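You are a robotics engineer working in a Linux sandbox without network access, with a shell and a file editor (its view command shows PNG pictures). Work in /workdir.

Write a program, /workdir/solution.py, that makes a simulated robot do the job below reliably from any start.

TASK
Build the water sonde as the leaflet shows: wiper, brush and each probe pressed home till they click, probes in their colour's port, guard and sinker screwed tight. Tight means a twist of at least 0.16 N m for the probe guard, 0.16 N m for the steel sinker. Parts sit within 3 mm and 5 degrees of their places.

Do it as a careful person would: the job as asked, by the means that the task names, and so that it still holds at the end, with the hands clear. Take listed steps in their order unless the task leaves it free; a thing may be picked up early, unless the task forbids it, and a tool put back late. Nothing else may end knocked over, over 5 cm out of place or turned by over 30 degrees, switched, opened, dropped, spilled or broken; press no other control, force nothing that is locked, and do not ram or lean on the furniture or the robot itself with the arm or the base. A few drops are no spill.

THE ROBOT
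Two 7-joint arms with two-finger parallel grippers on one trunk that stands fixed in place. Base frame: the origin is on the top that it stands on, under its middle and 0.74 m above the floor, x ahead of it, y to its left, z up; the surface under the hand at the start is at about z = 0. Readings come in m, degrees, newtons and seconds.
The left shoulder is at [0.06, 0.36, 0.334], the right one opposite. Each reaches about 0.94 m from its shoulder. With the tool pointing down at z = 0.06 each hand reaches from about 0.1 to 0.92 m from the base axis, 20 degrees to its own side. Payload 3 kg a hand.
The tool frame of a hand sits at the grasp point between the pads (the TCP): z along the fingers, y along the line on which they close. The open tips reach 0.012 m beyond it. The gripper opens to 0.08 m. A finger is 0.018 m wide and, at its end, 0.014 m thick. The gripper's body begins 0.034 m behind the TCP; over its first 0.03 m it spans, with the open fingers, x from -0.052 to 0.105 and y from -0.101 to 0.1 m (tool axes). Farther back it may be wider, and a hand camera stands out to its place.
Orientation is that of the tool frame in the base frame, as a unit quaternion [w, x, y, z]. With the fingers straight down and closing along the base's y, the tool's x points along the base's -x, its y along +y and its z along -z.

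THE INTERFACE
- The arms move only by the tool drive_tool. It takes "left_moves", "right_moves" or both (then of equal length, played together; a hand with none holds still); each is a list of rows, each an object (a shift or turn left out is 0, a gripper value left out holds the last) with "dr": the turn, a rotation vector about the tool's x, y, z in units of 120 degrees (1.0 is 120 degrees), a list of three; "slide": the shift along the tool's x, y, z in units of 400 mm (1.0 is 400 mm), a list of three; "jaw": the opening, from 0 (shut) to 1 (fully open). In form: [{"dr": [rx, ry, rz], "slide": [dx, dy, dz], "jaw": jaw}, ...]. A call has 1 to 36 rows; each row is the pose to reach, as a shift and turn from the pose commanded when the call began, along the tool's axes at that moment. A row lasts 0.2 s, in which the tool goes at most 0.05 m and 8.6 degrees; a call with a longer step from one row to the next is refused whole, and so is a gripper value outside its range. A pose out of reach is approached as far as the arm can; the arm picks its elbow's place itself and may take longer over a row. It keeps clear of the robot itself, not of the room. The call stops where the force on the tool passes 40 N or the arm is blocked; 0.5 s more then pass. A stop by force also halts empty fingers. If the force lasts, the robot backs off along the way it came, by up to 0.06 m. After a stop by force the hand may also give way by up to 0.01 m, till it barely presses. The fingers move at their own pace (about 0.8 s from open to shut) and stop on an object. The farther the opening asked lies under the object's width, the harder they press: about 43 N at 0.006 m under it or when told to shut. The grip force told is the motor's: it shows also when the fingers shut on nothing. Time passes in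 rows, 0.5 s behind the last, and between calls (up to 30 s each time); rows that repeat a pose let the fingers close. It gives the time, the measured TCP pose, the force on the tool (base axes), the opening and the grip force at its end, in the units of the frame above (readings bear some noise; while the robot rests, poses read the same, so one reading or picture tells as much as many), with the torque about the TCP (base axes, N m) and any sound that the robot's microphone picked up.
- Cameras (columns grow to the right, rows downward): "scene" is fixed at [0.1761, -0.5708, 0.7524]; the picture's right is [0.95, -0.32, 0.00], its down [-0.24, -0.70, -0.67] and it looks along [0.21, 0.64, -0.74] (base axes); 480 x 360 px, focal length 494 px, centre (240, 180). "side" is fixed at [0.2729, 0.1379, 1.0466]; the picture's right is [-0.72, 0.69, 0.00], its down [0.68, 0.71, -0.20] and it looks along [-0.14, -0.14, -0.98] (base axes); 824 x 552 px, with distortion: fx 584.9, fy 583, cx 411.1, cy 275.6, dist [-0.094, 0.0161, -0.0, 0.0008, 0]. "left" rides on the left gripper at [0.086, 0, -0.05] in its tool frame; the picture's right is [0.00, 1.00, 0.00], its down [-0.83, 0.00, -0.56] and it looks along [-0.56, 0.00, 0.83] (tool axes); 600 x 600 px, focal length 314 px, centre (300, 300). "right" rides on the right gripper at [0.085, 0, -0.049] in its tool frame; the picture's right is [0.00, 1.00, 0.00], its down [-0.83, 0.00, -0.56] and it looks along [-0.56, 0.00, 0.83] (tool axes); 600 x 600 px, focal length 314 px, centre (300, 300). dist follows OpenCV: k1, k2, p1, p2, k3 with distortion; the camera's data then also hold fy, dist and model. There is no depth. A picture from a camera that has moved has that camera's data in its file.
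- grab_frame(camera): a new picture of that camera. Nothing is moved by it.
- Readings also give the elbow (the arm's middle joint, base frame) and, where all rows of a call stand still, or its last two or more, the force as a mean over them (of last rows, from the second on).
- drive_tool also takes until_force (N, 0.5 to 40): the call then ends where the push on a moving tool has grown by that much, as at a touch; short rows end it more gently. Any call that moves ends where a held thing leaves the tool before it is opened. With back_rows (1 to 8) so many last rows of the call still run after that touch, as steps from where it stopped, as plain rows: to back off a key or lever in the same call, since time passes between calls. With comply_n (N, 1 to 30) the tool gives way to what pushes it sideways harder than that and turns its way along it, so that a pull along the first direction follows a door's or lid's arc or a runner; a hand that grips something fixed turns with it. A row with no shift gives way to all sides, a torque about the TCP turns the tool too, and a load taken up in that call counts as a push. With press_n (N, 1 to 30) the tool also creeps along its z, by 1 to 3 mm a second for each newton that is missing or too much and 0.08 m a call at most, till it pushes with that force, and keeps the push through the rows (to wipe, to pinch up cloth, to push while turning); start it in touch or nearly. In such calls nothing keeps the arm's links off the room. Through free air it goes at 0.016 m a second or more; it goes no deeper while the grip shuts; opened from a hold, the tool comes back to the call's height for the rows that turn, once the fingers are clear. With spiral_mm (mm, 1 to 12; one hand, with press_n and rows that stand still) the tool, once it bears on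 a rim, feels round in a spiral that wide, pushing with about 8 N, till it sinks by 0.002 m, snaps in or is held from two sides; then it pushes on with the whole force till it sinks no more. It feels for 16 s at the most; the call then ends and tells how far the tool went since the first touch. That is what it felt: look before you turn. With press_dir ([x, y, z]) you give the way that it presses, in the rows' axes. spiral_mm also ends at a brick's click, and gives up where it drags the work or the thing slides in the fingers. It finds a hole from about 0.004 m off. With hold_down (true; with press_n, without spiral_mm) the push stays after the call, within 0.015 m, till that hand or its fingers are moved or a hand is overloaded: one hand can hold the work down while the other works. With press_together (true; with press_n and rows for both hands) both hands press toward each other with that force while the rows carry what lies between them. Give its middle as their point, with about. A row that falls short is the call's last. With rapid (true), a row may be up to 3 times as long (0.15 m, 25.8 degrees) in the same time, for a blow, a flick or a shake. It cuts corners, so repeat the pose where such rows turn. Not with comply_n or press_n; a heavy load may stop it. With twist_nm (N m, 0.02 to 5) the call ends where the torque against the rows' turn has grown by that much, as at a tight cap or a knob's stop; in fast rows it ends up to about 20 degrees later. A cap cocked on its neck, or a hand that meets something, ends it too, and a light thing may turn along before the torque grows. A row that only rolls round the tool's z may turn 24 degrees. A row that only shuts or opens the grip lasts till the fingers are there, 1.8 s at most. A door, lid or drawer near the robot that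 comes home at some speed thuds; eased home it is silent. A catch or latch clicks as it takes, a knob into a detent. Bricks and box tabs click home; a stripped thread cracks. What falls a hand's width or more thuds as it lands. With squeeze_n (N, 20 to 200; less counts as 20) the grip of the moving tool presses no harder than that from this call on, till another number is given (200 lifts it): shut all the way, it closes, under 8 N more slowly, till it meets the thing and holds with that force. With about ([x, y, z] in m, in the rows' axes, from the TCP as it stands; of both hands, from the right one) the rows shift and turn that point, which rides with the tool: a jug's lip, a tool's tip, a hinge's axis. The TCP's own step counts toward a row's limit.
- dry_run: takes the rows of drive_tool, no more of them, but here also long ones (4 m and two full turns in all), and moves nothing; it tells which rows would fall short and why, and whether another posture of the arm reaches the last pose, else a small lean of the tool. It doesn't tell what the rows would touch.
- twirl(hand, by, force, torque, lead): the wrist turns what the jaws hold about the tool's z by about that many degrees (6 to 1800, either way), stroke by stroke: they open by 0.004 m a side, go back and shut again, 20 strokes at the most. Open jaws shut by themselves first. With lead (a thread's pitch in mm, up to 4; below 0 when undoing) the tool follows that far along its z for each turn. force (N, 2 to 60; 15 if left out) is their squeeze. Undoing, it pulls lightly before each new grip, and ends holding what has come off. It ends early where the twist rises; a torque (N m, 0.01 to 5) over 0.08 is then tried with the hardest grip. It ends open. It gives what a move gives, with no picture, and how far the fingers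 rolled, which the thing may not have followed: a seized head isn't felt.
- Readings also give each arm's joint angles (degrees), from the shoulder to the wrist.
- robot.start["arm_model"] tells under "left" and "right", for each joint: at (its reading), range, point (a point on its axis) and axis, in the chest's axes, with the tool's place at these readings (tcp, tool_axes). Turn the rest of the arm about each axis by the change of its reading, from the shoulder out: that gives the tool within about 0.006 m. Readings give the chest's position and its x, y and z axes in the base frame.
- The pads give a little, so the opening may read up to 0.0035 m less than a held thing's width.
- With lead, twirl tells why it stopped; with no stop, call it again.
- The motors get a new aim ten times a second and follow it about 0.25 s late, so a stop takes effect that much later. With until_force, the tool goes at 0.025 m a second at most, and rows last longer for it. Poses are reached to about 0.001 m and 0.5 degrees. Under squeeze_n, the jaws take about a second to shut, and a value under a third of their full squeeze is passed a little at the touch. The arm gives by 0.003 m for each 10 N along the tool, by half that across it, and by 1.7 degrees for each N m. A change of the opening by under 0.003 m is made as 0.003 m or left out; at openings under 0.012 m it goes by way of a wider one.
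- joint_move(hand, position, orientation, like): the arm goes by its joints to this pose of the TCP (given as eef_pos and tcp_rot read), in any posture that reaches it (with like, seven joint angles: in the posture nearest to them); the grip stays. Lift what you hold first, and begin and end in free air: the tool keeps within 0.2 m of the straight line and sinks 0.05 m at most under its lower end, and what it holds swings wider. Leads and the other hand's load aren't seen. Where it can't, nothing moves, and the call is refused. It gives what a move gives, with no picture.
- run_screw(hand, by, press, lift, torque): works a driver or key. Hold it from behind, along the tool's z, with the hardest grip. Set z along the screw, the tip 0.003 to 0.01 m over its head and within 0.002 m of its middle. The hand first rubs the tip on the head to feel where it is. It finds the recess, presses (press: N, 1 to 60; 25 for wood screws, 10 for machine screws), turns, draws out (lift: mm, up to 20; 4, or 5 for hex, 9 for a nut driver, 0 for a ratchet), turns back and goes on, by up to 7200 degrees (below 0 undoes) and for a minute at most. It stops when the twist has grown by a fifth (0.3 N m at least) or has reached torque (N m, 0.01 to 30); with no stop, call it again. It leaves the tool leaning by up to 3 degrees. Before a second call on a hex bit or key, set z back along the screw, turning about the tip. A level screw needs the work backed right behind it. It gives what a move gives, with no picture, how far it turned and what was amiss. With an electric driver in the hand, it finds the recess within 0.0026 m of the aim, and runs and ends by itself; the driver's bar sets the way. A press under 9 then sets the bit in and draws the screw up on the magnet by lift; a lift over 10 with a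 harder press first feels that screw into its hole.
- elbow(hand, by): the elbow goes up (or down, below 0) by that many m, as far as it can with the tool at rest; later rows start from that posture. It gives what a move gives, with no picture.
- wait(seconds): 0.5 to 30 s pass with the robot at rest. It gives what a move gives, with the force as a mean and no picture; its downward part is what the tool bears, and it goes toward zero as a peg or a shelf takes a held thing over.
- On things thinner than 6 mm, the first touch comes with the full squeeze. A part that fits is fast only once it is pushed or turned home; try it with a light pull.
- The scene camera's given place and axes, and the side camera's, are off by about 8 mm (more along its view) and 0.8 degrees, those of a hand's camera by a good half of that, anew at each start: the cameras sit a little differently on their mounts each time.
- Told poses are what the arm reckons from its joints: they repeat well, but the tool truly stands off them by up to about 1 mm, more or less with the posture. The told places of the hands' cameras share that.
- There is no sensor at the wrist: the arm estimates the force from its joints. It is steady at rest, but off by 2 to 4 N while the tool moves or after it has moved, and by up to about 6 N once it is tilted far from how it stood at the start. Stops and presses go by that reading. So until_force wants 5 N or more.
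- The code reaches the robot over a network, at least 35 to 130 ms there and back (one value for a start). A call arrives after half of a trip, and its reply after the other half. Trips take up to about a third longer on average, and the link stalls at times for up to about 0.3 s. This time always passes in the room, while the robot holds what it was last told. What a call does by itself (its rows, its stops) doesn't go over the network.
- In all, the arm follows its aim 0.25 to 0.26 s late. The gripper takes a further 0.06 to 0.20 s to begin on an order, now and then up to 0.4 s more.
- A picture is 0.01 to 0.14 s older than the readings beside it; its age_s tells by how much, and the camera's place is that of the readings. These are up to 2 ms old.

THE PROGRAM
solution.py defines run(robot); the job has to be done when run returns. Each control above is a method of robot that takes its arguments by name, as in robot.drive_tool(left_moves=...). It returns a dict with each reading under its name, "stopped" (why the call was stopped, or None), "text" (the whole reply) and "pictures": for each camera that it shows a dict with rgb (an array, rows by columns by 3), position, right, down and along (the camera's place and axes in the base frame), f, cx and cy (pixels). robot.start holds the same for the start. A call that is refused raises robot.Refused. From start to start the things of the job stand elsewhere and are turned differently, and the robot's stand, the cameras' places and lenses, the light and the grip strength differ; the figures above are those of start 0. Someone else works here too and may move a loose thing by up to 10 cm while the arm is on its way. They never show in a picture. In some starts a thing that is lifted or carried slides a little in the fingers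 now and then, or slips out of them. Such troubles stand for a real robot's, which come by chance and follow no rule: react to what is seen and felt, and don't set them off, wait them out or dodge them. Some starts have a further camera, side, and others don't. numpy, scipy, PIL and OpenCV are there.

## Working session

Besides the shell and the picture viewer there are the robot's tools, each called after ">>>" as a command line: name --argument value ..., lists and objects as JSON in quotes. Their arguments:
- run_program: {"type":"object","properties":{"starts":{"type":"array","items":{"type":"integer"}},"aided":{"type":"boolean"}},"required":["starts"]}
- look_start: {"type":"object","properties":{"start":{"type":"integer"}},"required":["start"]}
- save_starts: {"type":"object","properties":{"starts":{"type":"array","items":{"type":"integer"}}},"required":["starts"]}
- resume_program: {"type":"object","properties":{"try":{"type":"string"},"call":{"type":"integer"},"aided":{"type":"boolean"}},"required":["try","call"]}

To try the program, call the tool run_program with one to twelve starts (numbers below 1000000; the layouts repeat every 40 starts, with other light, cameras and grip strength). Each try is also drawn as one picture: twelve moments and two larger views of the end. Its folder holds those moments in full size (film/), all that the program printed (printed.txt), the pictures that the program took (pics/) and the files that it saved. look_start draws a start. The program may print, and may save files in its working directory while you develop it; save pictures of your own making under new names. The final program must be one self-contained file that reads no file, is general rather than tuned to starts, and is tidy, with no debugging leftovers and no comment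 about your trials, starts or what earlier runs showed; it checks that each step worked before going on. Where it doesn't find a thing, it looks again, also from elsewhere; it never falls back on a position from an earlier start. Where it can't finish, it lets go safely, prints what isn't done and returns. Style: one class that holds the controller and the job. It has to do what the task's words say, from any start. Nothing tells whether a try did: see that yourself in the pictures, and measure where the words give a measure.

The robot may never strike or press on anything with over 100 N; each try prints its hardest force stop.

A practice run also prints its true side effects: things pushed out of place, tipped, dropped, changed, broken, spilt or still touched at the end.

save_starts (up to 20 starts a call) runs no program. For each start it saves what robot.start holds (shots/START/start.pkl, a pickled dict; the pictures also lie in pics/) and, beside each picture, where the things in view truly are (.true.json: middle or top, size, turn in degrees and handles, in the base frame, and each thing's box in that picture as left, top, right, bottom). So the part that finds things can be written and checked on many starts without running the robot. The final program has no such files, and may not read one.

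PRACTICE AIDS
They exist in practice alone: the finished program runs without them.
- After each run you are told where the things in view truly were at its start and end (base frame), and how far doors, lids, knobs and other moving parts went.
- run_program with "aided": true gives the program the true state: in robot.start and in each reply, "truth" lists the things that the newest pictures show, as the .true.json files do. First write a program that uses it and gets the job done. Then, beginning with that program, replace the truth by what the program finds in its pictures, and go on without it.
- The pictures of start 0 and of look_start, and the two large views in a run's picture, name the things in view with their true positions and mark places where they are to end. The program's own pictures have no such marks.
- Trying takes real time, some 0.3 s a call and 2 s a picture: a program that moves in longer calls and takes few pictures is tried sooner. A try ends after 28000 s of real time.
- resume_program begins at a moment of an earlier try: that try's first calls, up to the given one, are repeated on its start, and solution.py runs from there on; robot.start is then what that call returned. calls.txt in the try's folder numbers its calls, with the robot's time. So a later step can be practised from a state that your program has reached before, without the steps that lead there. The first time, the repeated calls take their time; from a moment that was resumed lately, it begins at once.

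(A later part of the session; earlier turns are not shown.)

```bash
cd /workdir; sed -n 1,360p src/job.py
```

```text
    # ---------------------------------------------------------------- finding the things

    def look_from(self, tool):
        self.travel(tool, FULL_OPENING)
        return self.look()

    def look_over(self, point, aside, height=0.33):
        """A picture of a place from a little to its side, with a calibrated hand that gets there easily."""
        span = {hand: norm(point[:2] - SHOULDERS[hand][:2]) for hand in self.seats}
        self.use(min(span, key=lambda hand: abs(span[hand] - 0.4) - 0.25 * (hand == self.hand)))
        way = point[:2] - SHOULDERS[self.hand][:2]
        yaw = bearing(way)
        spot = place(shift(*SHOULDERS[self.hand][:2]) @ turn(Z, yaw), (np.clip(norm(way), 0.33, 0.62), aside, height))
        spot[X] = max(spot[X], 0.22)
        ahead = (point - spot)[:2] @ way / norm(way)
        return self.look_from(pointing(spot, yaw, np.clip(bearing((height, ahead)), -20, 20) - 10))

    def look_closely(self, name, point):
        """Pictures of a place from up to three sides, from near by and where little is in the way."""
        options, views, size = [], [], MODELS[name].pieces[-1].top
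        distances = np.array([0.12, 0.19, 0.26]) + size
        for hand, yaw, distance in itertools.product(self.seats, range(0, 360, 20), distances):
            tool = pointing(point, yaw) @ shift(*-place(self.mounts[hand], (0, 0, distance)))
            blocked = self.distance(np.linspace(point, place(tool, self.mounts[hand][:3, 3]), 20)[1:], (name,)) < 0.005
            cost = self.effort(hand, tool, FULL_OPENING, None) + 15 * distance + 4 * blocked.any()
            options.append(Record(cost=cost, hand=hand, yaw=yaw, tool=tool))
        while len(views) < 3 and options:
            best = min(options, key=lambda option: option.cost + 2 * (option.hand != self.hand))
            if best.cost > WORST:
                break
            options = [option for option in options if abs(wrap(option.yaw - best.yaw)) > 70]
            with suppress(RuntimeError):
                self.use(best.hand)
                views.append(self.look_from(best.tool))
        return views

    def find_rings(self, views):
        """The five port rings by colour, from the view that shows them best; None if none shows them."""
        step, best, rings = 0.0015, 0.3, None
        radii = step * np.hypot(*np.mgrid[-22:23, -22:23])
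        circle = np.uint8(np.abs(radii - PORT_CIRCLE) < 0.003)
        zones = [(radii > inner) & (radii < outer) for inner, outer in ((0.005, 0.008), (-1, 0.003), (0.01, 0.013))]
        ring = sum(weight * zone / zone.sum() for weight, zone in zip((0.5, -0.2, -0.3), zones))
        for view in views:
            points = self.grid(view.tool[:3, 3], 0.34, step, HEAD)
            pixels = self.project(view, points)
            layers = [cv2.filter2D(self.sample(self.cue(view, colour), pixels), -1, ring) for colour in COLOURS]
            evidence = np.min([cv2.dilate(layer, circle) for layer in layers], axis=0)
            if evidence.max() > best:
                best = evidence.max()
                near = norm(points - points[evidence == best][0], axis=2) < PORT_CIRCLE + 0.005
                rings = {colour: points[near][layer[near].argmax()] for colour, layer in zip(COLOURS, layers)}
        return rings

    def calibrate(self, rings):
        """Looks at the rings from all round, then solves for the camera's mount and the sonde's pose."""
        hand, centre = self.hand, np.mean(list(rings.values()), axis=0)
        angles = {colour: bearing(centre - ring) for colour, ring in rings.items()}
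        yaw = np.degrees(np.angle(np.exp(5j * np.radians(list(angles.values()))).sum())) / 5
        ports = {colour: turn(Z, 72 * round((angle - yaw) / 72)) @ shift(-PORT_CIRCLE)
                 for colour, angle in angles.items()}
        values, sightings = np.r_[np.zeros(6), centre[:2], np.radians(yaw)], []

        def adopt(values):
            self.corrections[hand] = motion(values[:6])
            self.things["sonde"] = motion([*values[6:8], 0, 0, 0, values[8]])
            return {colour: place(self.things["sonde"] @ port, (0, 0, HEAD)) for colour, port in ports.items()}

        def errors(values):
            rings = adopt(values)
            misses = [self.project(view, rings[colour]) - pixel for view, colour, pixel in sightings]
            return np.r_[np.ravel(misses), values[:3] / 0.012, values[3:6] / 0.025]

        for count, (roll, height, aside) in enumerate(2 * CALIBRATION, 1):
            rings, heading = adopt(values), bearing(centre - SHOULDERS[hand]) - roll * MIRROR[hand][6]
            view = self.look_from(pointing((*values[6:8], height), heading) @ shift(aside, aside))
            for colour, ring in rings.items():
                rating, pose = self.find(f"{colour} ring", [view], ring, 0.05)
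                if rating > 0.5:
                    sightings.append((view, colour, self.project(view, pose[:3, 3])))
            values = least_squares(errors, values, x_scale=0.001, loss="soft_l1").x
            if count >= len(CALIBRATION) and len(sightings) >= 20 and np.median(np.abs(errors(values))) < 1.5:
                self.seats[hand], self.ports = self.things["sonde"], ports
                return

    def find_leaflet(self, views):
        """Notes the leaflet's easel, which the arms must keep away from."""
        def evidence(pose):
            return sum(self.rate("leaflet", pose, [view]) for view in views)

        lean = MODELS["leaflet"].rests[0]
        poses = [shift(x, y) @ self.things["sonde"] @ turn(Z, yaw) @ lean
                 for x in np.arange(0.08, 0.3, 0.04) for y in np.arange(-0.2, 0.21, 0.05) for yaw in (-10, 0, 10)]
        fits = [self.fit("leaflet", pose, views, 0.02)[1] for pose in sorted(poses, key=evidence)[-3:]]
        rating, pose = self.fit("leaflet", max(fits, key=evidence), views, 0.01)
        if rating > SEEN:
            self.things["leaflet"], self.things["easel"] = pose, pose @ inv(lean) @ shift(0.195)

    def find_rack(self, views, centre, radius):
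        """Finds the probes that stand in the rack by their colours, and the wiper in the remaining cell."""
        names = [name for name in PARTS if name.endswith("probe") and name not in self.built + self.waiting]
        rating, anchor = self.find(names[-1], views, centre, radius, PARTS[names[-1]].rests[:1])
        if rating < SEEN:
            return
        racks = [shift(*anchor[:2, 3]) @ turn(Z, yaw) @ shift(*-cell[:2])
                 for cell in RACK_CELLS[:3] for yaw in range(0, 360, 3)]
        sleeves = np.array([place(rack, RACK_CELLS) for rack in racks]).reshape(-1, 1, 3)
        sleeves = sleeves + np.linspace((0, 0, 0.03), (0, 0, 0.06), 5)
        evidence = np.stack([sum(self.sample(self.cue(view, PARTS[name].cue), self.project(view, sleeves)).sum(axis=1)
                                 for view in views).reshape(len(racks), -1) for name in names], axis=1)
        best = np.argmax([table[linear_sum_assignment(-table)].sum() for table in evidence])
        rack, cells = racks[best], list(linear_sum_assignment(-evidence[best])[1])
        found = {}
        for name, cell in zip(names, cells):
            rating, pose = self.fit(name, shift(*place(rack, RACK_CELLS[cell])), views, 0.004)
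            if rating > 1.5 * SEEN:
                self.note(name, pose)
                found[cell] = complex(*pose[:2, 3])
        if len(found) > 2:
            seen, ideal = np.array(list(found.values())), RACK_CELLS[list(found)] @ (1, 1j, 0)
            yaw = np.angle(np.vdot(ideal - ideal.mean(), seen - seen.mean()))
            middle = np.mean(seen - ideal * np.exp(1j * yaw))
            self.things["rack"] = motion([middle.real, middle.imag, 0, 0, 0, yaw])
        if len(found) == len(COLOURS) and "wiper" not in self.built:
            pose = shift(*place(self.things["rack"], np.delete(RACK_CELLS, cells, axis=0)[0]))
            if self.rate("wiper", pose, views) > SEEN:
                self.note("wiper", pose)

    def note(self, name, pose):
        self.things[name] = pose
        self.lost.discard(name)

    def recognise(self, name, views, centre, radius, least=SEEN):
        """Notes a part if the views show it within radius of the centre, lying in a way that is expected."""
        if name in RACKED:
            self.find_rack(views, centre, radius + 0.1)
            if name not in self.lost:
                least = self.rate(name, self.things[name], views) + 0.05
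        rests = PARTS[name].rests[1:] if name in RACKED else self.rests[name]
        rating, pose = self.find(name, views, centre, radius, rests)
        if rating > least:
            self.note(name, pose)

    def survey(self):
        """Finds the sonde, calibrates each hand that reaches it, and finds everything round it.
        The bench beyond the rack belongs to another job, and is kept out of."""
        views, rings, hands = [], None, list(SHOULDERS)
        for ahead, hand in itertools.product((0.27, 0.36), SHOULDERS):
            if hand in hands and hand not in self.seats:
                self.use(hand)
                own = [self.look_from(pointing((ahead, y, 0.43), 0, -10)) for y in SURVEY[hand]]
                rings = self.find_rings(own) or rings
                if rings:
                    hands = [side for side in SHOULDERS if norm(rings["red"] - SHOULDERS[side]) < 0.73]
                if rings and hand in hands:
                    self.calibrate(rings)
                views += own if hand in self.seats else []
        if not self.seats:
            raise RuntimeError("the sonde is not found")
        self.things["sonde"] = np.array([*self.seats.values()][-1])
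        centre = self.things["sonde"][:3, 3]
        self.things["next job"] = shift(*centre)
        self.lost = set(PARTS)
        self.find_leaflet(views)
        self.find_rack(views, centre, WORKSPACE)
        for name in DELIVERED:
            self.recognise(name, views, centre, WORKSPACE)

    def examine(self, name):
        """Looks from near by at a part that may have fallen, and takes it as lost if that does not bear it out."""
        views = self.look_closely(name, self.middle(name))
        rating, pose = self.find_fallen(name, views, self.things[name]) if views else (0, None)
        self.lost.add(name)
        if rating > (2.5 if PARTS[name].cue in HUES else 1.5) * SEEN:
            self.note(name, pose)
        else:
            self.lookalikes.append((shift(*self.middle(name)[:2]), [piece(0, 0.05, 0.03)]))

    def locate(self, name):
        """Looks for a part where it was last, then ever farther from there, as far as the hands reach."""
        self.lost.add(name)
        self.lookalikes, known = [], self.things.get(name)
        last = self.middle("sonde" if known is None else name)
        places = [point for point in SEARCH if any(norm((point - SHOULDERS[hand])[:2]) < 0.85 for hand in self.seats)]
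        for count, point in enumerate([last, last] + sorted(places, key=lambda point: norm(point - last))):
            views = [self.look_over(point, aside, 0.43 if count else 0.33) for aside in (-0.09, 0.09)]
            fallen = len(self.rests[name]) > 1
            self.recognise(name, views, point, 0.3 if count else 0.13, SEEN if fallen else 2 * SEEN)
            if name not in self.lost and (fallen or name in RACKED and self.things[name][Z, Z] < 0.9):
                self.examine(name)
            if name not in self.lost:
                self.cage_grips = self.grips_on_cage(views) if name == "guard" else []
                for other in set(self.things) & set(PARTS) - {name, *self.built, *RACKED}:
                    if norm(self.middle(other) - self.middle(name)) < 0.25:
                        self.recognise(other, views, self.middle(other), 0.12, 2 * SEEN)
                return
            self.rests[name] = PARTS[name].rests
            if known is not None:
                self.things[name] = known
        raise RuntimeError("it is not found")

    # ---------------------------------------------------------------- planning

    def home(self, name, hand):
        """The pose of a part once it is built in, as this hand reckons it."""
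        port = self.ports.get(PARTS[name].cue, turn(Z, 90))
        return self.seats[hand] @ port @ shift(z=PARTS[name].home)

    def effort(self, hand, tool, gap, name, swung=()):
        """The cost of having the hand at this pose: its strain, failures there, and its nearness to other things,
        also of points that it swings about. The fingertips may skim what is under them. The lying guard rolls
        at a touch, so it gets a wider berth."""
        points = place(tool, np.vstack([PALM] + self.fingers(gap)))
        if points[:, Z].min() < SKIM / 2:
            return np.inf
        points[points[:, Z] < RACK_TOP + 0.005, Z] += 0.003
        room = self.distance(points, (name,), KEEP_OUT[hand]).min()
        if name != "guard" and "guard" in self.things and self.things["guard"][Z, Z] < 0.9:
            cage = [(self.things["guard"], PARTS["guard"].pieces)]
            room = min(room, self.distance_to(cage, np.vstack([points, *swung])).min() - 0.005)
        if room < 0.001:
            return np.inf
        failures = sum(who == hand and max(np.divide(apart(tool, pose), (0.03, 40))) < 1 for who, pose in self.failures)
        brushes = sum(self.distance(corners, (name,)).min() < 0.002 for corners in swung)
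        return self.posture(hand, tool)[0] + min(0.012 / room, 6) + 3 * failures + 5 * brushes

    def grips_on_cage(self, views):
        """Rough grips on the guard as it lies: on its bars, and on its rim if that faces up."""
        pose = self.things["guard"]
        if pose[Z, Z] > 0.9:
            return []
        return [grip(height, 0.0125, (angle, angle + 180), 3, 0.038 * turn(Z, angle)[:2, X], rough=True)
                for angle in range(self.cage_roll(pose, views), 360, 60)
                for height in (0.04, 0.072)] + RIM_GRIPS * int(pose[Z, Z] < -0.5)

    def lift(self, points):
        """How far the fingers must stay above a grip to skim the top, or the sonde's plate or the rack under them."""
        lowest = points[:, Z].min() - SKIM
        for level in (RACK_TOP, PLATE):
            below = points[points[:, Z] < level + SKIM] * (1, 1, 0) + (0, 0, level)
            if 0 < level - lowest < 0.009 and self.distance(below, PARTS, ()).min() < 0.003:
                return level - lowest
        return np.clip(-lowest, 0, 0.009)

    def grasps(self, name, pose, goal, rough):
        """Ways to take a part from above and turn it to the goal's attitude, cheapest first,
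        each with the tool's pose in the part's frame before the fingers shut (approach) and after (pose)."""
        model, found = PARTS[name], []
        may_skew = abs(pose[Z, Z if name == "brush" else X]) > 0.9
        holds = [hold for hold in model.grips + self.cage_grips * (name == "guard")
                 if (rough or not hold.rough) and (may_skew or not hold.skew)]
        for hold, tilt in itertools.product(holds, TILTS):
            fingers, in_cage = np.vstack(self.fingers(hold.opening)), name == "guard" and hold.rough
            outside = PALM if in_cage else np.vstack([PALM, fingers])
            pivot = shift(*place(pose, hold.point))
            swung = pivot @ turn(Z, hold.skew) @ inv(pivot) @ pose
            for spin in set(np.mod(hold.spins, 360)):
                tool = swung @ shift(*hold.point) @ turn(Z, spin) @ turn(Y, 180 - tilt)
                askew = abs(tool[Z, Y])
                if slant(tool) < 57 and askew < 0.6:
                    tool = shift(z=self.lift(place(tool, fingers))) @ tool
                    approach, local = inv(pose) @ tool, inv(swung if abs(hold.skew) < 90 else pose) @ tool
                    final = slant(self.rolled(name, goal, local) @ local)
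                    room = self.distance_to([(UPRIGHT, model.pieces)], place(approach, outside)).min()
                    if final < 100 and room > 0.001:
                        found.append(Record(approach=approach, pose=local, tilt=tilt, grip=hold,
                                            cost=hold.cost + final / 12 + 5 * askew))
        return sorted(found, key=lambda grasp: grasp.cost)

    @staticmethod
    def rolled(name, pose, grasp):
        """A part's pose rolled about its axis, as its symmetry allows, so that the tool points down the most."""
        poses = pose @ turn(Z, np.arange(0, 360, PARTS[name].symmetry or 5))
        return poses[(poses @ grasp)[:, Z, Z].argmin()]

    def best_goal(self, name, hand, grasp, goals):
        """The easiest of some (cost, pose) goals for this grasp, turned as the part's symmetry allows. Where the hand
        would be too low, a part that is only set down may be let go a little early."""
        model, options, fingers = PARTS[name], [], np.vstack(self.fingers(grasp.grip.width + 0.008))
        for cost, goal in goals:
            spins = range(0, 360, 30 if len(goals) > 1 else model.symmetry or 9)
            poses = goal @ turn(Z, np.array(spins)) if abs(goal[Z, Z]) > 0.9 else [self.rolled(name, goal, grasp.pose)]
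            for tool in np.array(poses) @ grasp.pose:
                if place(tool, np.vstack([PALM, fingers]))[:, Z].min() < SKIM:
                    tool = min(tool @ turn(Y, 12), tool @ turn(Y, -12), key=slant)
                    tool = shift(z=np.clip(SKIM - place(tool, np.vstack([PALM, fingers]))[:, Z].min(), 0, 0.01)) @ tool
                effort = self.effort(hand, tool, grasp.grip.width + 0.006, name)
                options.append((cost + effort, tool @ inv(grasp.pose)))
        return min(options, key=first)

    def plan(self, name, goals=None):
        """The easiest hand and grasp to take a part to one of the goals, or else home; None if all are bad."""
        pose, best, goal_costs = self.things[name], Record(cost=WORST + self.setbacks, grasp=None), {}
        if not goals and pose[Z, Z] < 0.9 and name not in RACKED:
            return None
        corners = corners_of(PARTS[name].pieces)
        grasps = self.grasps(name, pose, goals[0][1] if goals else UPRIGHT, rough=bool(goals))
        for grasp, hand in itertools.product(grasps, self.seats):
            if not goals and name == "guard" and grasp.tilt:
                continue
            cost, kind = grasp.cost + 0.7 * (hand != self.hand), (hand, id(grasp.grip), grasp.tilt)
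            if cost + goal_costs.get(kind, 0) < best.cost:
                swung = [place(pose @ grasp.approach @ inv(grasp.pose), corners)] if grasp.grip.skew else []
                cost += self.effort(hand, pose @ grasp.approach, grasp.grip.opening, name, swung)
                if cost < best.cost and kind not in goal_costs:
                    goal_costs[kind] = self.best_goal(name, hand, grasp, goals or [(0, self.home(name, hand))])[0]
                if cost + goal_costs.get(kind, 0) < best.cost:
                    best = Record(cost=cost + goal_costs[kind], hand=hand, grasp=grasp, goals=goals)
        return best if best.grasp else None

    def free_spots(self, name, hemmed):
        """Bare places on the top near the sonde that a hand reaches well, away from the rack and any hemmed-in part.
        Each comes with a cost for the detour that the part would make by way of it."""
        sonde = self.things["sonde"][:3, 3]
        points = self.grid(sonde, 0.26, 0.02, 0.02)
        room = self.distance(points.reshape(-1, 3), (name,)).reshape(points.shape[:2])
        span = np.min([np.abs(norm(points[..., :2] - SHOULDERS[hand][:2], axis=2) - 0.44)
                       for hand in self.seats], axis=0)
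        rack = self.things.get("rack", shift(y=1))[:3, 3] - sonde
        usable = (room > 0.065) & ((points - sonde) @ rack < 0.5 * rack @ rack) & (points[..., X] > 0.18)
        if hemmed:
            usable &= norm(points - self.middle(hemmed), axis=2) > 0.2
        merit = np.float32(usable * (1 + np.minimum(room, 0.15) - np.maximum(span, 0.1) - span / 10))
        spots = self.peaks(merit, points, 1, 5) * (1, 1, 0)
        ways = norm(spots - sonde, axis=1) + norm(spots - self.middle(name) * (1, 1, 0), axis=1)
        return [(8 * (way - ways.min()), shift(*spot)) for way, spot in zip(ways, spots)]

    def plan_aside(self, name, hemmed=None, easy=EASY):
        """A plan to stand a part on a free spot or, failing that, to lay it anew where it is then easy to take.
        As a last resort a part that is upside down is moved as it is."""
        spots, (upright, side, *others), now = self.free_spots(name, hemmed), PARTS[name].rests, self.things[name]
        plan = spots and name not in RACKED and self.plan(name, [(cost, spot @ upright) for cost, spot in spots])
        if plan and plan.cost < easy + 3:
            return plan
        grasps = self.grasps(name, side, upright, rough=name == "brush")[:16]
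        goals = [(cost, spot @ turn(Z, yaw) @ side) for cost, spot in spots for yaw in range(0, 360, 45)]
        goals = [(cost + min(grasp.cost + self.effort(hand, pose @ grasp.approach, grasp.grip.opening, name)
                             for grasp in grasps for hand in self.seats), pose)
                 for cost, pose in goals if max(np.divide(apart(pose, now), (0.03, 25))) > 1]
        goals = [(cost - min(map(first, goals)), pose) for cost, pose in goals if cost < WORST]
        laid = goals and self.plan(name, goals)
        if laid and not (plan and plan.cost < laid.cost + 4):
            return laid
        goals = [(cost, spot @ rest) for cost, spot in spots for rest in others if now[Z, Z] < -0.9]
        return plan or goals and self.plan(name, goals)

    # ---------------------------------------------------------------- handling the parts

    def pick(self, name, plan):
        """Looks at the part from above, takes it and lifts it. Until that has worked, the grasp counts as failed.
        From the first touch until it is set down, the part may come to lie in any way."""
        grasp, pose, hover = plan.grasp, self.things[name], HOVER * (3 if name == "guard" else 1)
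        self.use(plan.hand)
        self.failures.append((self.hand, pose @ grasp.approach))
        self.lost.add(name)
        for _ in range(3):
            self.travel(shift(z=hover) @ pose @ grasp.approach, grasp.grip.opening, hover)
            rating, seen = self.fit(name, pose, [self.look()], 0.005, stiffness=3000)
            error, pose = apart(pose @ grasp.approach, seen @ grasp.approach)[0], seen
```

```bash
cd /workdir; sed -n 361,720p src/job.py; cat dev/exam.py; cat dev/harness.py
```

```text
            if rating < SEEN or error > 0.015:
                if len(self.failures) > 1:
                    self.rests[name] = PARTS[name].rests
                raise RuntimeError("it is not where it was")
            if error < 0.003:
                break
        self.things[name], self.rests[name] = pose, PARTS[name].rests
        tool = pose @ grasp.approach
        if hover > HOVER:
            self.follow([shift(z=HOVER) @ tool])
        along_fingers = (0, 0, 1) - tool[Z, Y] * tool[:3, Y]
        met = any(self.reach(shift(*back * along_fingers) @ tool, 8) for back in (0.03, 0))
        if met and apart(self.tool(), tool)[0] > 0.004:
            raise RuntimeError("the hand met something on its way down")
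        self.set_jaws(0)
        if not self.holds(grasp.grip):
            self.refused += [(pose, 0.015)] * (name not in RACKED)
            raise RuntimeError("the fingers missed it")
        self.failures.pop()
        offset = inv(self.tool()) @ self.things.pop(name) @ grasp.approach @ inv(grasp.pose)
        offset = shift(y=-place(offset, grasp.grip.point)[Y]) @ offset
        self.held = Record(name=name, pose=inv(offset), grip=grasp.grip, origin=pose, goals=plan.goals)
        self.follow([shift(z=0.02) @ self.tool()], [shift(z=HOVER) @ self.tool()])

    def load(self):
        """The pose of the held part."""
        return self.tool() @ inv(self.held.pose)

    def let_go(self):
        """Opens the fingers a little round the held part and notes where it is."""
        self.note(self.held.name, self.load())
        width, self.held = self.held.grip.width, None
        self.set_jaws(width + 0.008)

    def check_hold(self):
        """Looks at the held part, and takes note if it has clearly slid in the fingers."""
        name, view = self.held.name, self.look()
        expected, freedoms = view.tool @ inv(self.held.pose), [1, 2, 5] if PARTS[name].symmetry else [1, 2]
        rating, pose = self.fit(name, expected, [view], 0.003, view.tool, freedoms, 1000)
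        if rating > max(SEEN, self.rate(name, expected, [view]) + 0.05):
            self.held.pose = inv(pose) @ view.tool

    def put_down(self):
        """Sets the held part down at one of its goals, or else where it was taken, and draws the hand off it.
        Each spot is tried once."""
        name, goals = self.held.name, self.held.goals or []
        cost, goal = self.best_goal(name, self.hand, self.held, [*goals, (WORST, self.held.origin)])
        if not np.isfinite(cost):
            raise RuntimeError("there is no place to put it down")
        spot = self.middle(name, goal)
        self.held.goals = [other for other in goals if norm(self.middle(name, other[1]) - spot) > 0.03]
        self.travel(shift(z=HOVER) @ goal @ self.held.pose, depth=HOVER)
        for _ in range(3):
            if self.load()[Z, 3] > goal[Z, 3] + 0.006:
                self.lower(self.tool()[Z, 3], 6)
        self.press(2, 3)
        self.let_go()
        self.lost.add(name)
        self.rests[name] = [min(PARTS[name].rests, key=lambda rest: abs(rest[Z, Z] - goal[Z, Z]))]
        back = self.tool() @ shift(z=-0.045)
        self.follow([back], [shift(z=HOVER) @ back])

    def move_aside(self, name, hemmed=None):
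        """Moves a part to a free spot if there is a way to, and tells whether there was."""
        self.locate(name)
        plan = self.plan_aside(name, hemmed)
        if plan:
            self.pick(name, plan)
            self.put_down()
        return bool(plan)

    def make_room(self, name):
        """Moves the nearest loose part away from one that no hand gets at."""
        self.lost.add(name)
        spans = {other: norm(self.middle(other) - self.middle(name)) for other in DELIVERED
                 if other in self.things and other not in (name, *self.built)}
        if not any(self.move_aside(other, name) for other in sorted(spans, key=spans.get) if spans[other] < 0.19):
            raise RuntimeError("there is no way to take it")

    def guard_would_hem_in(self, name):
        """Whether a part will be hard to take once the guard is on the sonde."""
        things = self.things
        self.things = dict(things, guard=self.home("guard", self.hand))
        plan = self.plan(name) or self.plan_aside(name)
        self.things = things
        return not plan or plan.cost > EASY + 3

    def fetch(self, name):
        """Takes a part so that it can be built in, first standing it up or moving it to a better place."""
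        for moves in range(6):
            for other in DELIVERED:
                if other in self.lost and other != name:
                    with suppress(RuntimeError):
                        self.locate(other)
            if name == "guard" and not moves and "sinker" not in self.lost and self.guard_would_hem_in("sinker"):
                self.move_aside("sinker")
            if name in self.lost or name not in RACKED:
                self.locate(name)
            plan, easy = self.plan(name), EASY + 4 * moves
            in_rack = name in RACKED and self.things[name][Z, Z] > 0.9
            aside = None if plan and (in_rack or plan.cost < easy) else self.plan_aside(name, easy=easy)
            if plan and not (aside and aside.cost + 3 < plan.cost):
                return self.pick(name, plan)
            if aside:
                self.pick(name, aside)
                self.put_down()
            else:
                self.make_room(name)
        raise RuntimeError("it does not come to lie well")

    def height_over_home(self):
        return self.load()[Z, 3] - PARTS[self.held.name].home

    def offer(self):
        """Carries the held part over its seat and lowers it until it touches."""
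        name = self.held.name
        cost, goal = self.best_goal(name, self.hand, self.held, [(0, self.home(name, self.hand))])
        if cost > WORST + self.setbacks:
            raise RuntimeError("its seat cannot be reached with this grasp")
        top = max([HEAD] + [PARTS[other].home + PARTS[other].pieces[-1].top for other in self.built]) - goal[Z, 3]
        self.travel(shift(z=top + 0.025) @ goal @ self.held.pose, depth=top + 0.025)
        if name not in RACKED:
            self.check_hold()
        self.clicked = False
        if self.held.origin[Z, Z] < 0.9:
            self.refused.append((self.held.origin, np.inf))
        for height in sorted({top + 0.008, PARTS[name].entry + 0.008, -0.004}, reverse=True):
            if self.height_over_home() > height + 0.004 and self.reach(shift(z=height) @ goal @ self.held.pose):
                return

    def push_harder(self):
        """Takes the sideways load off a part that is pressed in its seat, and pushes on in small steps."""
        for _ in range(6):
            force = self.read("force")
            if self.clicked or self.drive([self.change_to(shift(*0.00015 * force[:2], -0.001) @ self.tool())]):
                return

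    def sinks_in(self):
        """Whether the offered part is in its seat, or goes in under a light push."""
        rim = PARTS[self.held.name].entry - 0.003
        if self.height_over_home() > rim:
            self.press(12, 4)
        return self.height_over_home() < rim or self.clicked

    def check_rod(self):
        """Looks how a held rod has slid or turned between the pads; its height must be known."""
        name, view = self.held.name, self.look()
        upright = shift(*(view.tool @ inv(self.held.pose))[:3, 3]) @ turn(Z, bearing(view.tool[:2, Y]) - 90)
        (low, low_shift), (high, high_shift) = self.rod_ends(name, view, upright)
        if low_shift is not None:
            if high_shift is None:
                high, high_shift = self.held.grip.point[Z], 0
            lean = turn(Y, bearing((high - low, high_shift - low_shift)))
            self.held.pose = inv(upright @ shift(low_shift, 0, low) @ lean @ shift(z=-low)) @ view.tool

    def tap(self, tool):
        """Lifts the held part, moves it over to this pose and lowers it until it touches."""
        self.rise(tool[Z, 3] + 0.003)
        self.follow([tool])
        self.lower(0.025)

    def feel_for_seat(self):
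        """Learns how a part sits in the fingers, from a touch on its seat's rim and from a look at it.
        Then taps round until it sinks in."""
        name, entry, touched = self.held.name, PARTS[self.held.name].entry, self.tool()
        self.tap(shift(z=0.012) @ touched @ shift(y=0.0025))
        rim = self.height_over_home() + max(touched[Z, 3] - self.tool()[Z, 3], 0)
        self.held.pose = inv(shift(z=entry - rim) @ self.load()) @ self.tool()
        if name in RACKED:
            self.rise(self.tool()[Z, 3] + 0.08)
            self.check_rod()
        foot = self.home(name, self.hand)[:3, 3] + (0, 0, entry)
        aim = shift(*foot) @ turn(Z, bearing(self.tool()[:2, Y]) - 90)
        start = shift(*foot) @ turn(Z, bearing(self.load()[:2, X])) @ self.held.pose
        for along, across in TAPS:
            self.tap(aim @ shift(along, across, 0.005) @ inv(aim) @ start)
            if self.sinks_in():
                return
        raise RuntimeError("it did not find its seat")

    def click_home(self):
        """Presses the offered part into its seat until it clicks."""
        for attempt in range(2):
            if attempt or not self.sinks_in():
                self.feel_for_seat()
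            self.press(30, 8)
            self.push_harder()
            self.press(2, 6)
            if self.clicked and self.height_over_home() < 0.008:
                return
        raise RuntimeError("it did not click home")

    def straighten(self, name, grasp):
        """Takes up the play of the wiper's shaft, so that the brush sits square over the sonde's middle."""
        for _ in range(4):
            rating, seen = self.fit(name, self.things[name], [self.look()], 0.004)
            goal = self.home(name, self.hand)
            goal = min(goal, goal @ turn(Z, 180), key=lambda pose: apart(pose, seen)[1])
            self.things[name] = seen
            if rating < SEEN or max(np.divide(apart(seen, goal), (0.001, 2))) < 1:
                return
            self.set_jaws(grasp.grip.opening)
            if not any(self.reach(shift(z=height) @ seen @ grasp.pose) for height in (0.02, 0.001)):
                self.set_jaws(0)
                self.reach(shift(z=0.001) @ goal @ grasp.pose)
                self.set_jaws(grasp.grip.opening)
            self.rise(self.tool()[Z, 3] + HOVER)

    def start_thread(self):
        """Feels for the thread until the offered part holds on to it under a light pull."""
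        for attempt in range(4):
            if attempt:
                self.lower(self.height_over_home() + 0.002)
                self.press(10, 4, spiral_mm=4)
            self.press(2, 3)
            if self.lower(-0.006, 8):
                return self.press(2, 4)
        raise RuntimeError("it did not find its thread")

    def wind_back(self, opening):
        self.set_jaws(opening)
        self.roll((STROKE[self.hand][0] - self.read("joint angles")[6]) * MIRROR[self.hand][6])

    def take_for_stroke(self, name, turned):
        """Winds the open hand back and grips the part on its thread. Returns the roll that is left."""
        model, hold = PARTS[name], PARTS[name].grips[0]
        self.wind_back(hold.opening)
        point = place(self.home(name, self.hand), hold.point + (0, 0, model.lead * max(THREAD_TURNS - turned / 360, 0)))
        self.follow([pointing(point, bearing(self.tool()[:2, Y]) - 90)])
        self.set_jaws(0)
        if not self.holds(hold):
            self.lost.add(name)
            raise RuntimeError("it is not on its thread")
        return abs(STROKE[self.hand][1] - self.read("joint angles")[6])

    def twist(self):
        """Turns on by the proof angle in small steps, and returns the mean of the twists read on the way."""
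        readings = []
        for _ in range(10):
            self.roll(PROOF_ANGLE / 10)
            readings.append(self.read("wrist_torque")[Z])
        return np.mean(readings)

    def screw_tight(self, name):
        """Turns the part down its thread until the twist, over what the open hand reads, is above the one asked for.
        The pads slip before the thread can come to harm."""
        model, hold = PARTS[name], PARTS[name].grips[0]
        point = place(self.home(name, self.hand), hold.point + (0, 0, THREAD_TURNS * model.lead))
        if self.tool()[Z, Z] > -0.999 or norm(self.tool()[:3, 3] - point) > 0.01:
            self.rise(self.tool()[Z, 3] + HOVER)
            self.travel(pointing(point + (0, 0, HOVER), bearing(point - SHOULDERS[self.hand])), FULL_OPENING, HOVER)
            self.lower(HOVER, 8)
        self.wind_back(hold.opening)
        idle, turned, left = self.twist(), 0.0, 0.0
        for _ in range(20):
            if left < PROOF_ANGLE:
                left = self.take_for_stroke(name, turned)
            free = min(left, 360 * THREAD_TURNS - turned)
            went, stopped = self.roll(free, model.lead) if free > 10 else (0, True)
            if stopped and left - went >= PROOF_ANGLE:
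                went += PROOF_ANGLE
                if self.twist() - idle > 1.4 * TIGHT:
                    return self.set_jaws(hold.opening)
            turned, left = turned + went, left - went
        raise RuntimeError("it does not get tight")

    def recover(self):
        """Frees the hand after a trouble and lifts it clear."""
        if self.held and not self.holds(self.held.grip):
            name = self.held.name
            self.let_go()
            self.lost.add(name)
        elif not self.held and self.read("grasp_force") > 5:
            self.set_jaws(self.read("finger_gap") + 0.012)
        self.rise(min(self.tool()[Z, 3] + 0.1, HIGH))
        if self.held:
            self.put_down()

    def must_wait(self, name):
        """Whether this is a probe that has fallen. The order of the probes is free, so those that still stand
        in its way go first."""
        if name not in RACKED[1:-1] or RACKED[-1] in self.built or name not in self.lost:
            return False
        self.locate(name)
        return self.things[name][Z, Z] < 0.9

    def build_in(self, name):
        """One step of the leaflet, begun again from where things are if something goes wrong."""
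        seated, trouble, self.failures, self.refused = False, None, [], []
        for attempt in range(ATTEMPTS):
            self.setbacks = attempt
            if self.bumps > 2:
                break
            try:
                if trouble:
                    self.recover()
                    if self.must_wait(name):
                        return self.waiting.append(name)
                if not seated or name in self.lost:
                    self.fetch(name)
                    self.offer()
                    self.start_thread() if PARTS[name].lead else self.click_home()
                    seated = self.held
                    self.let_go()
                if PARTS[name].lead:
                    self.screw_tight(name)
                self.things[name][:3, 3] = self.home(name, self.hand)[:3, 3]
                self.rise(self.tool()[Z, 3] + HOVER)
                if PARTS[name].symmetry:
                    self.straighten(name, seated)
                return self.built.append(name)
            except self.troubles as error:
                trouble = f"{name}: {error}"
                print("Trouble with the", trouble)
        raise RuntimeError(trouble)

    def withdraw(self):
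        """Sets down what is still held, on a free spot or else straight below, and takes the hand away."""
        with suppress(*self.troubles):
            if self.held:
                self.recover()
        with suppress(*self.troubles):
            if self.held:
                for _ in range(4):
                    self.lower(0.14, 6)
                self.let_go()
        with suppress(*self.troubles):
            self.rise(HIGH)

    def work(self):
        try:
            self.survey()
            for name in PARTS:
                self.build_in(name)
                while self.waiting and name == RACKED[-1]:
                    self.lost.add(self.waiting[-1])
                    self.build_in(self.waiting.pop())
            print("The sonde is built.")
        except self.troubles as error:
            print(f"Stopped ({error}). Not built in:", ", ".join(name for name in PARTS if name not in self.built))
        self.withdraw()


def run(robot):
    SondeBuilder(robot).work()
# exam.py k n RUNGLOB... : re-runs find_fallen on every recorded close look and compares with the truth
import sys; sys.path.insert(0,'/workdir/dev')
from fake import *
import re,os
def cases(run):
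    d=glob.glob(f'/workdir/runs/{run}*')[0]; L=open(d+'/log.txt').read().split('\n'); rec=None; state=None; guess={}; seen=set(); things={}
    for i,l in enumerate(L):
        m=re.match(r'===== (.*) after call (\d+)',l)
        if m: state=f'{d}/state_{m[2]}.pkl'
        m=re.match(r'find (.*?) (\[.*?\]) r',l)
        if m and m[2] not in seen and L[i+1].startswith(f'find {m[1]} {m[2]}') and state and os.path.exists(state):
            seen.add(m[2]); rec=rec or records(run); b=restored(state); b.__class__=SondeBuilder; b.refused=[]; V=[]; T=None
            for n in eval(m[2]):
                last=next(r for _,_,r in rec[n::-1] if isinstance(r,dict) and 'left_finger_gap' in r); h=rec[n][1]['camera']; b.reply=last
                V.append(b.make_view(decode(rec[n][2])['pictures'][h],h,b.tool(h),last[h+'_finger_gap']))
                T=next((t for t in rec[n][2].get('truth') or [] if t['name']==TRUE[m[1]]),T)
            if T: yield Record(run=run,name=m[1],b=b,views=V,truth=T,ns=m[2])
if __name__=='__main__':
    runs=[os.path.basename(d) for g in sys.argv[3:] for d in sorted(glob.glob(f'/workdir/runs/{g}*')) if os.path.exists(d+'/log.txt')]
    for run in runs[int(sys.argv[1])::int(sys.argv[2])]:
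        for c in cases(run):
            b,T,name=c.b,c.truth,c.name; b.things.pop(name,None); k=0 if T['tilt']<45 else 1
            guess=shift(*T['centre'][:2])@PARTS[name].rests[k]
            r,p=b.find_fallen(name,c.views,guess)
            if p is None: print(run,name,c.ns,'NONE true tilt',T['tilt'],T['centre'],flush=True); continue
            tilt=180-slant(p); e=norm(b.middle(name,p)-T['centre'])*1e3
            print(run,name,c.ns,f"r{r:.2f} err {e:.0f} tilt {tilt:.0f} true {T['tilt']}",T['centre'],'<<<' if abs(tilt-T['tilt'])>10 or (e>5 and abs(T['tilt']-143)>8) else '',flush=True)


# ======================================================================= development harness
import pickle, time, traceback
np.set_printoptions(precision=4, suppress=True, linewidth=220)
TRUE = {"wiper": "wiper motor", "red probe": "conductivity probe", "yellow probe": "oxygen probe", "green probe": "turbidity probe",
        "blue probe": "acidity probe", "purple probe": "nitrate probe", "brush": "wiper brush", "guard": "probe guard", "sinker": "steel sinker"}
LOG = None
def log(*a):
    if LOG: print(*a, file=LOG, flush=True)
    else: print(*a)

class Recorder:
    def __init__(s, robot):
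        s.r, s.start, s.Refused, s.n, s.truth = robot, robot.start, robot.Refused, 0, {}
        s.f = open("rec.pkl", "wb"); s.save("start", {}, robot.start)
    def save(s, name, kw, reply):
        reply = dict(reply)
        for t in reply.get("truth") or []: s.truth[t["name"]] = t
        reply["pictures"] = {c: dict(p, rgb=cv2.imencode(".png", p["rgb"])[1]) for c, p in (reply.get("pictures") or {}).items() if c in SHOULDERS}
        pickle.dump((name, kw, reply), s.f); s.f.flush()
    def __getattr__(s, name):
        def call(**kw):
            s.n += 1
            try: l = getattr(s.r, name)(**kw)
            except s.Refused as e:
                log(f"  #{s.n} {name} REFUSED {e}"); pickle.dump((name, kw, str(e)), s.f); raise
            s.save(name, kw, l)
            h = kw.get("hand") or ("left" if "left_moves" in kw else "right")
            if name in ("drive_tool", "joint_move", "elbow"):
                known = ("time", "left_", "right_", "chest", "left j", "right j", "stops so", "truth", "head pan")
                extra = [x[:200] for x in l["text"].split("\n") if not x.startswith(known)]
                opt = {k: v for k, v in kw.items() if not k.endswith("moves") and k not in ("press_dir", "hand", "position", "orientation", "like")}
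                f = lambda k, d: " ".join(f"{v:.{d}f}" for v in l[h + k])
                log(f"  #{s.n} t{l['time']} {h[0]} {len(kw.get(h + '_moves', ''))or 'JM'} {opt or ''} p[{f('_eef_pos', 4)}] F[{f('_force', 0)}] Tz{l[h + '_wrist_torque'][2]:.2f} g{l[h + '_finger_gap']} q[{f('_joint angles', 0)}]", *extra)
            elif name == "dry_run" and "short" in l["text"]: log(f"  #{s.n} dry", l["text"][:300])
            return l
        return call

class Dev(SondeBuilder):
    def err(s, name, pose):
        t = s.robot.truth.get(TRUE.get(name))
        if not t or pose is None: return ""
        e = (place(pose, (0, 0, PARTS[name].pieces[-1].top / 2)) - t["centre"]) * 1e3
        return f"err[{e[0]:.1f} {e[1]:.1f} {e[2]:.1f}] yaw {bearing(pose[:2, X] if pose[Z, Z] > .9 else pose[:2, Z]):.1f} true {t['yaw']} tilt {t['tilt']}"
    def look(s):
        v = super().look(); v.n = s.robot.n; return v
    def note(s, name, pose):
        super().note(name, pose); log("note", name, pose[:3, 3], s.err(name, pose))
    def fit(s, name, pose, views, reach, *a, **kw):
        r, p = super().fit(name, pose, views, reach, *a, **kw)
        if (len(a) == 3) or kw or reach == 0.004 and len(views) == 1 and name == 'brush': log("held" if a else "hover", name, f"#{views[0].n} r{r:.2f} d", (p - pose)[:3, 3].round(4) * 1e3, s.err(name, p))
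        return r, p
    def find(s, name, views, *a):
        r, p = super().find(name, views, *a)
        if "ring" not in name: log("find", name, [v.n for v in views], f"r{r:.2f}", s.err(name, p))
        return r, p
    def calibrate(s, rings):
        super().calibrate(rings); c = s.corrections[s.hand]; p = s.things["sonde"]
        log("calib", s.hand, c[:3, 3].round(4) * 1e3, spin_of(c).round(2), "sonde", p[:2, 3], round(bearing(p[:2, X]), 2), {k: round(bearing(v[:2, 3])) for k, v in s.ports.items()})
    def plan(s, name, goals=None):
        t = time.time(); p = super().plan(name, goals)
        log("plan", name, len(goals or ""), p and f"{p.hand} tilt {p.grasp.tilt} w {p.grasp.grip.width} skew {p.grasp.grip.skew} cost {p.cost:.1f}", f"{time.time() - t:.1f}s"); return p
    def recover(s):
        log("RECOVER"); super().recover()
    def build_in(s, name):
        if name in s.built: return
        log("=====", name, "after call", s.robot.n); pickle.dump(s.state(), open(f"state_{s.robot.n}.pkl", "wb")); super().build_in(name)
    def state(s):
        return {k: v for k, v in s.__dict__.items() if k not in ("robot", "reply", "troubles")}
    def survey(s):
        if STATE: return
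        super().survey()
        if ONLY_SURVEY: print("lost", s.lost); raise RuntimeError("survey only")

ONLY_SURVEY, STATE, SCRIPT, DEBUG = False, None, None, False
def run(robot):
    global LOG
    LOG = open("log.txt", "w")
    if STATE:
        import base64
        q = np.r_[robot.start["left_joint angles"], robot.start["right_joint angles"]]; state = min(STATE, key=lambda s: norm(q - s[0]))[1]
        b = Dev.__new__(Dev); b.__dict__.update(pickle.loads(base64.b64decode(state)), robot=Recorder(robot), reply=robot.start, troubles=(RuntimeError, ValueError, cv2.error, robot.Refused))
        b.__dict__.setdefault("failures", []); b.bumps = b.setbacks = 0; b.cage_grips = []; b.refused = []; b.lookalikes = []; b.__dict__.setdefault("waiting", []); b.__dict__.setdefault("rests", {n: [m.rests[DELIVERED.get(n, 0)]] for n, m in PARTS.items()})
    else: b = Dev(Recorder(robot))
    try: SCRIPT(b) if SCRIPT else b.work()
    except Exception: print(traceback.format_exc()[-900:])
    print("time", b.reply["time"])
```

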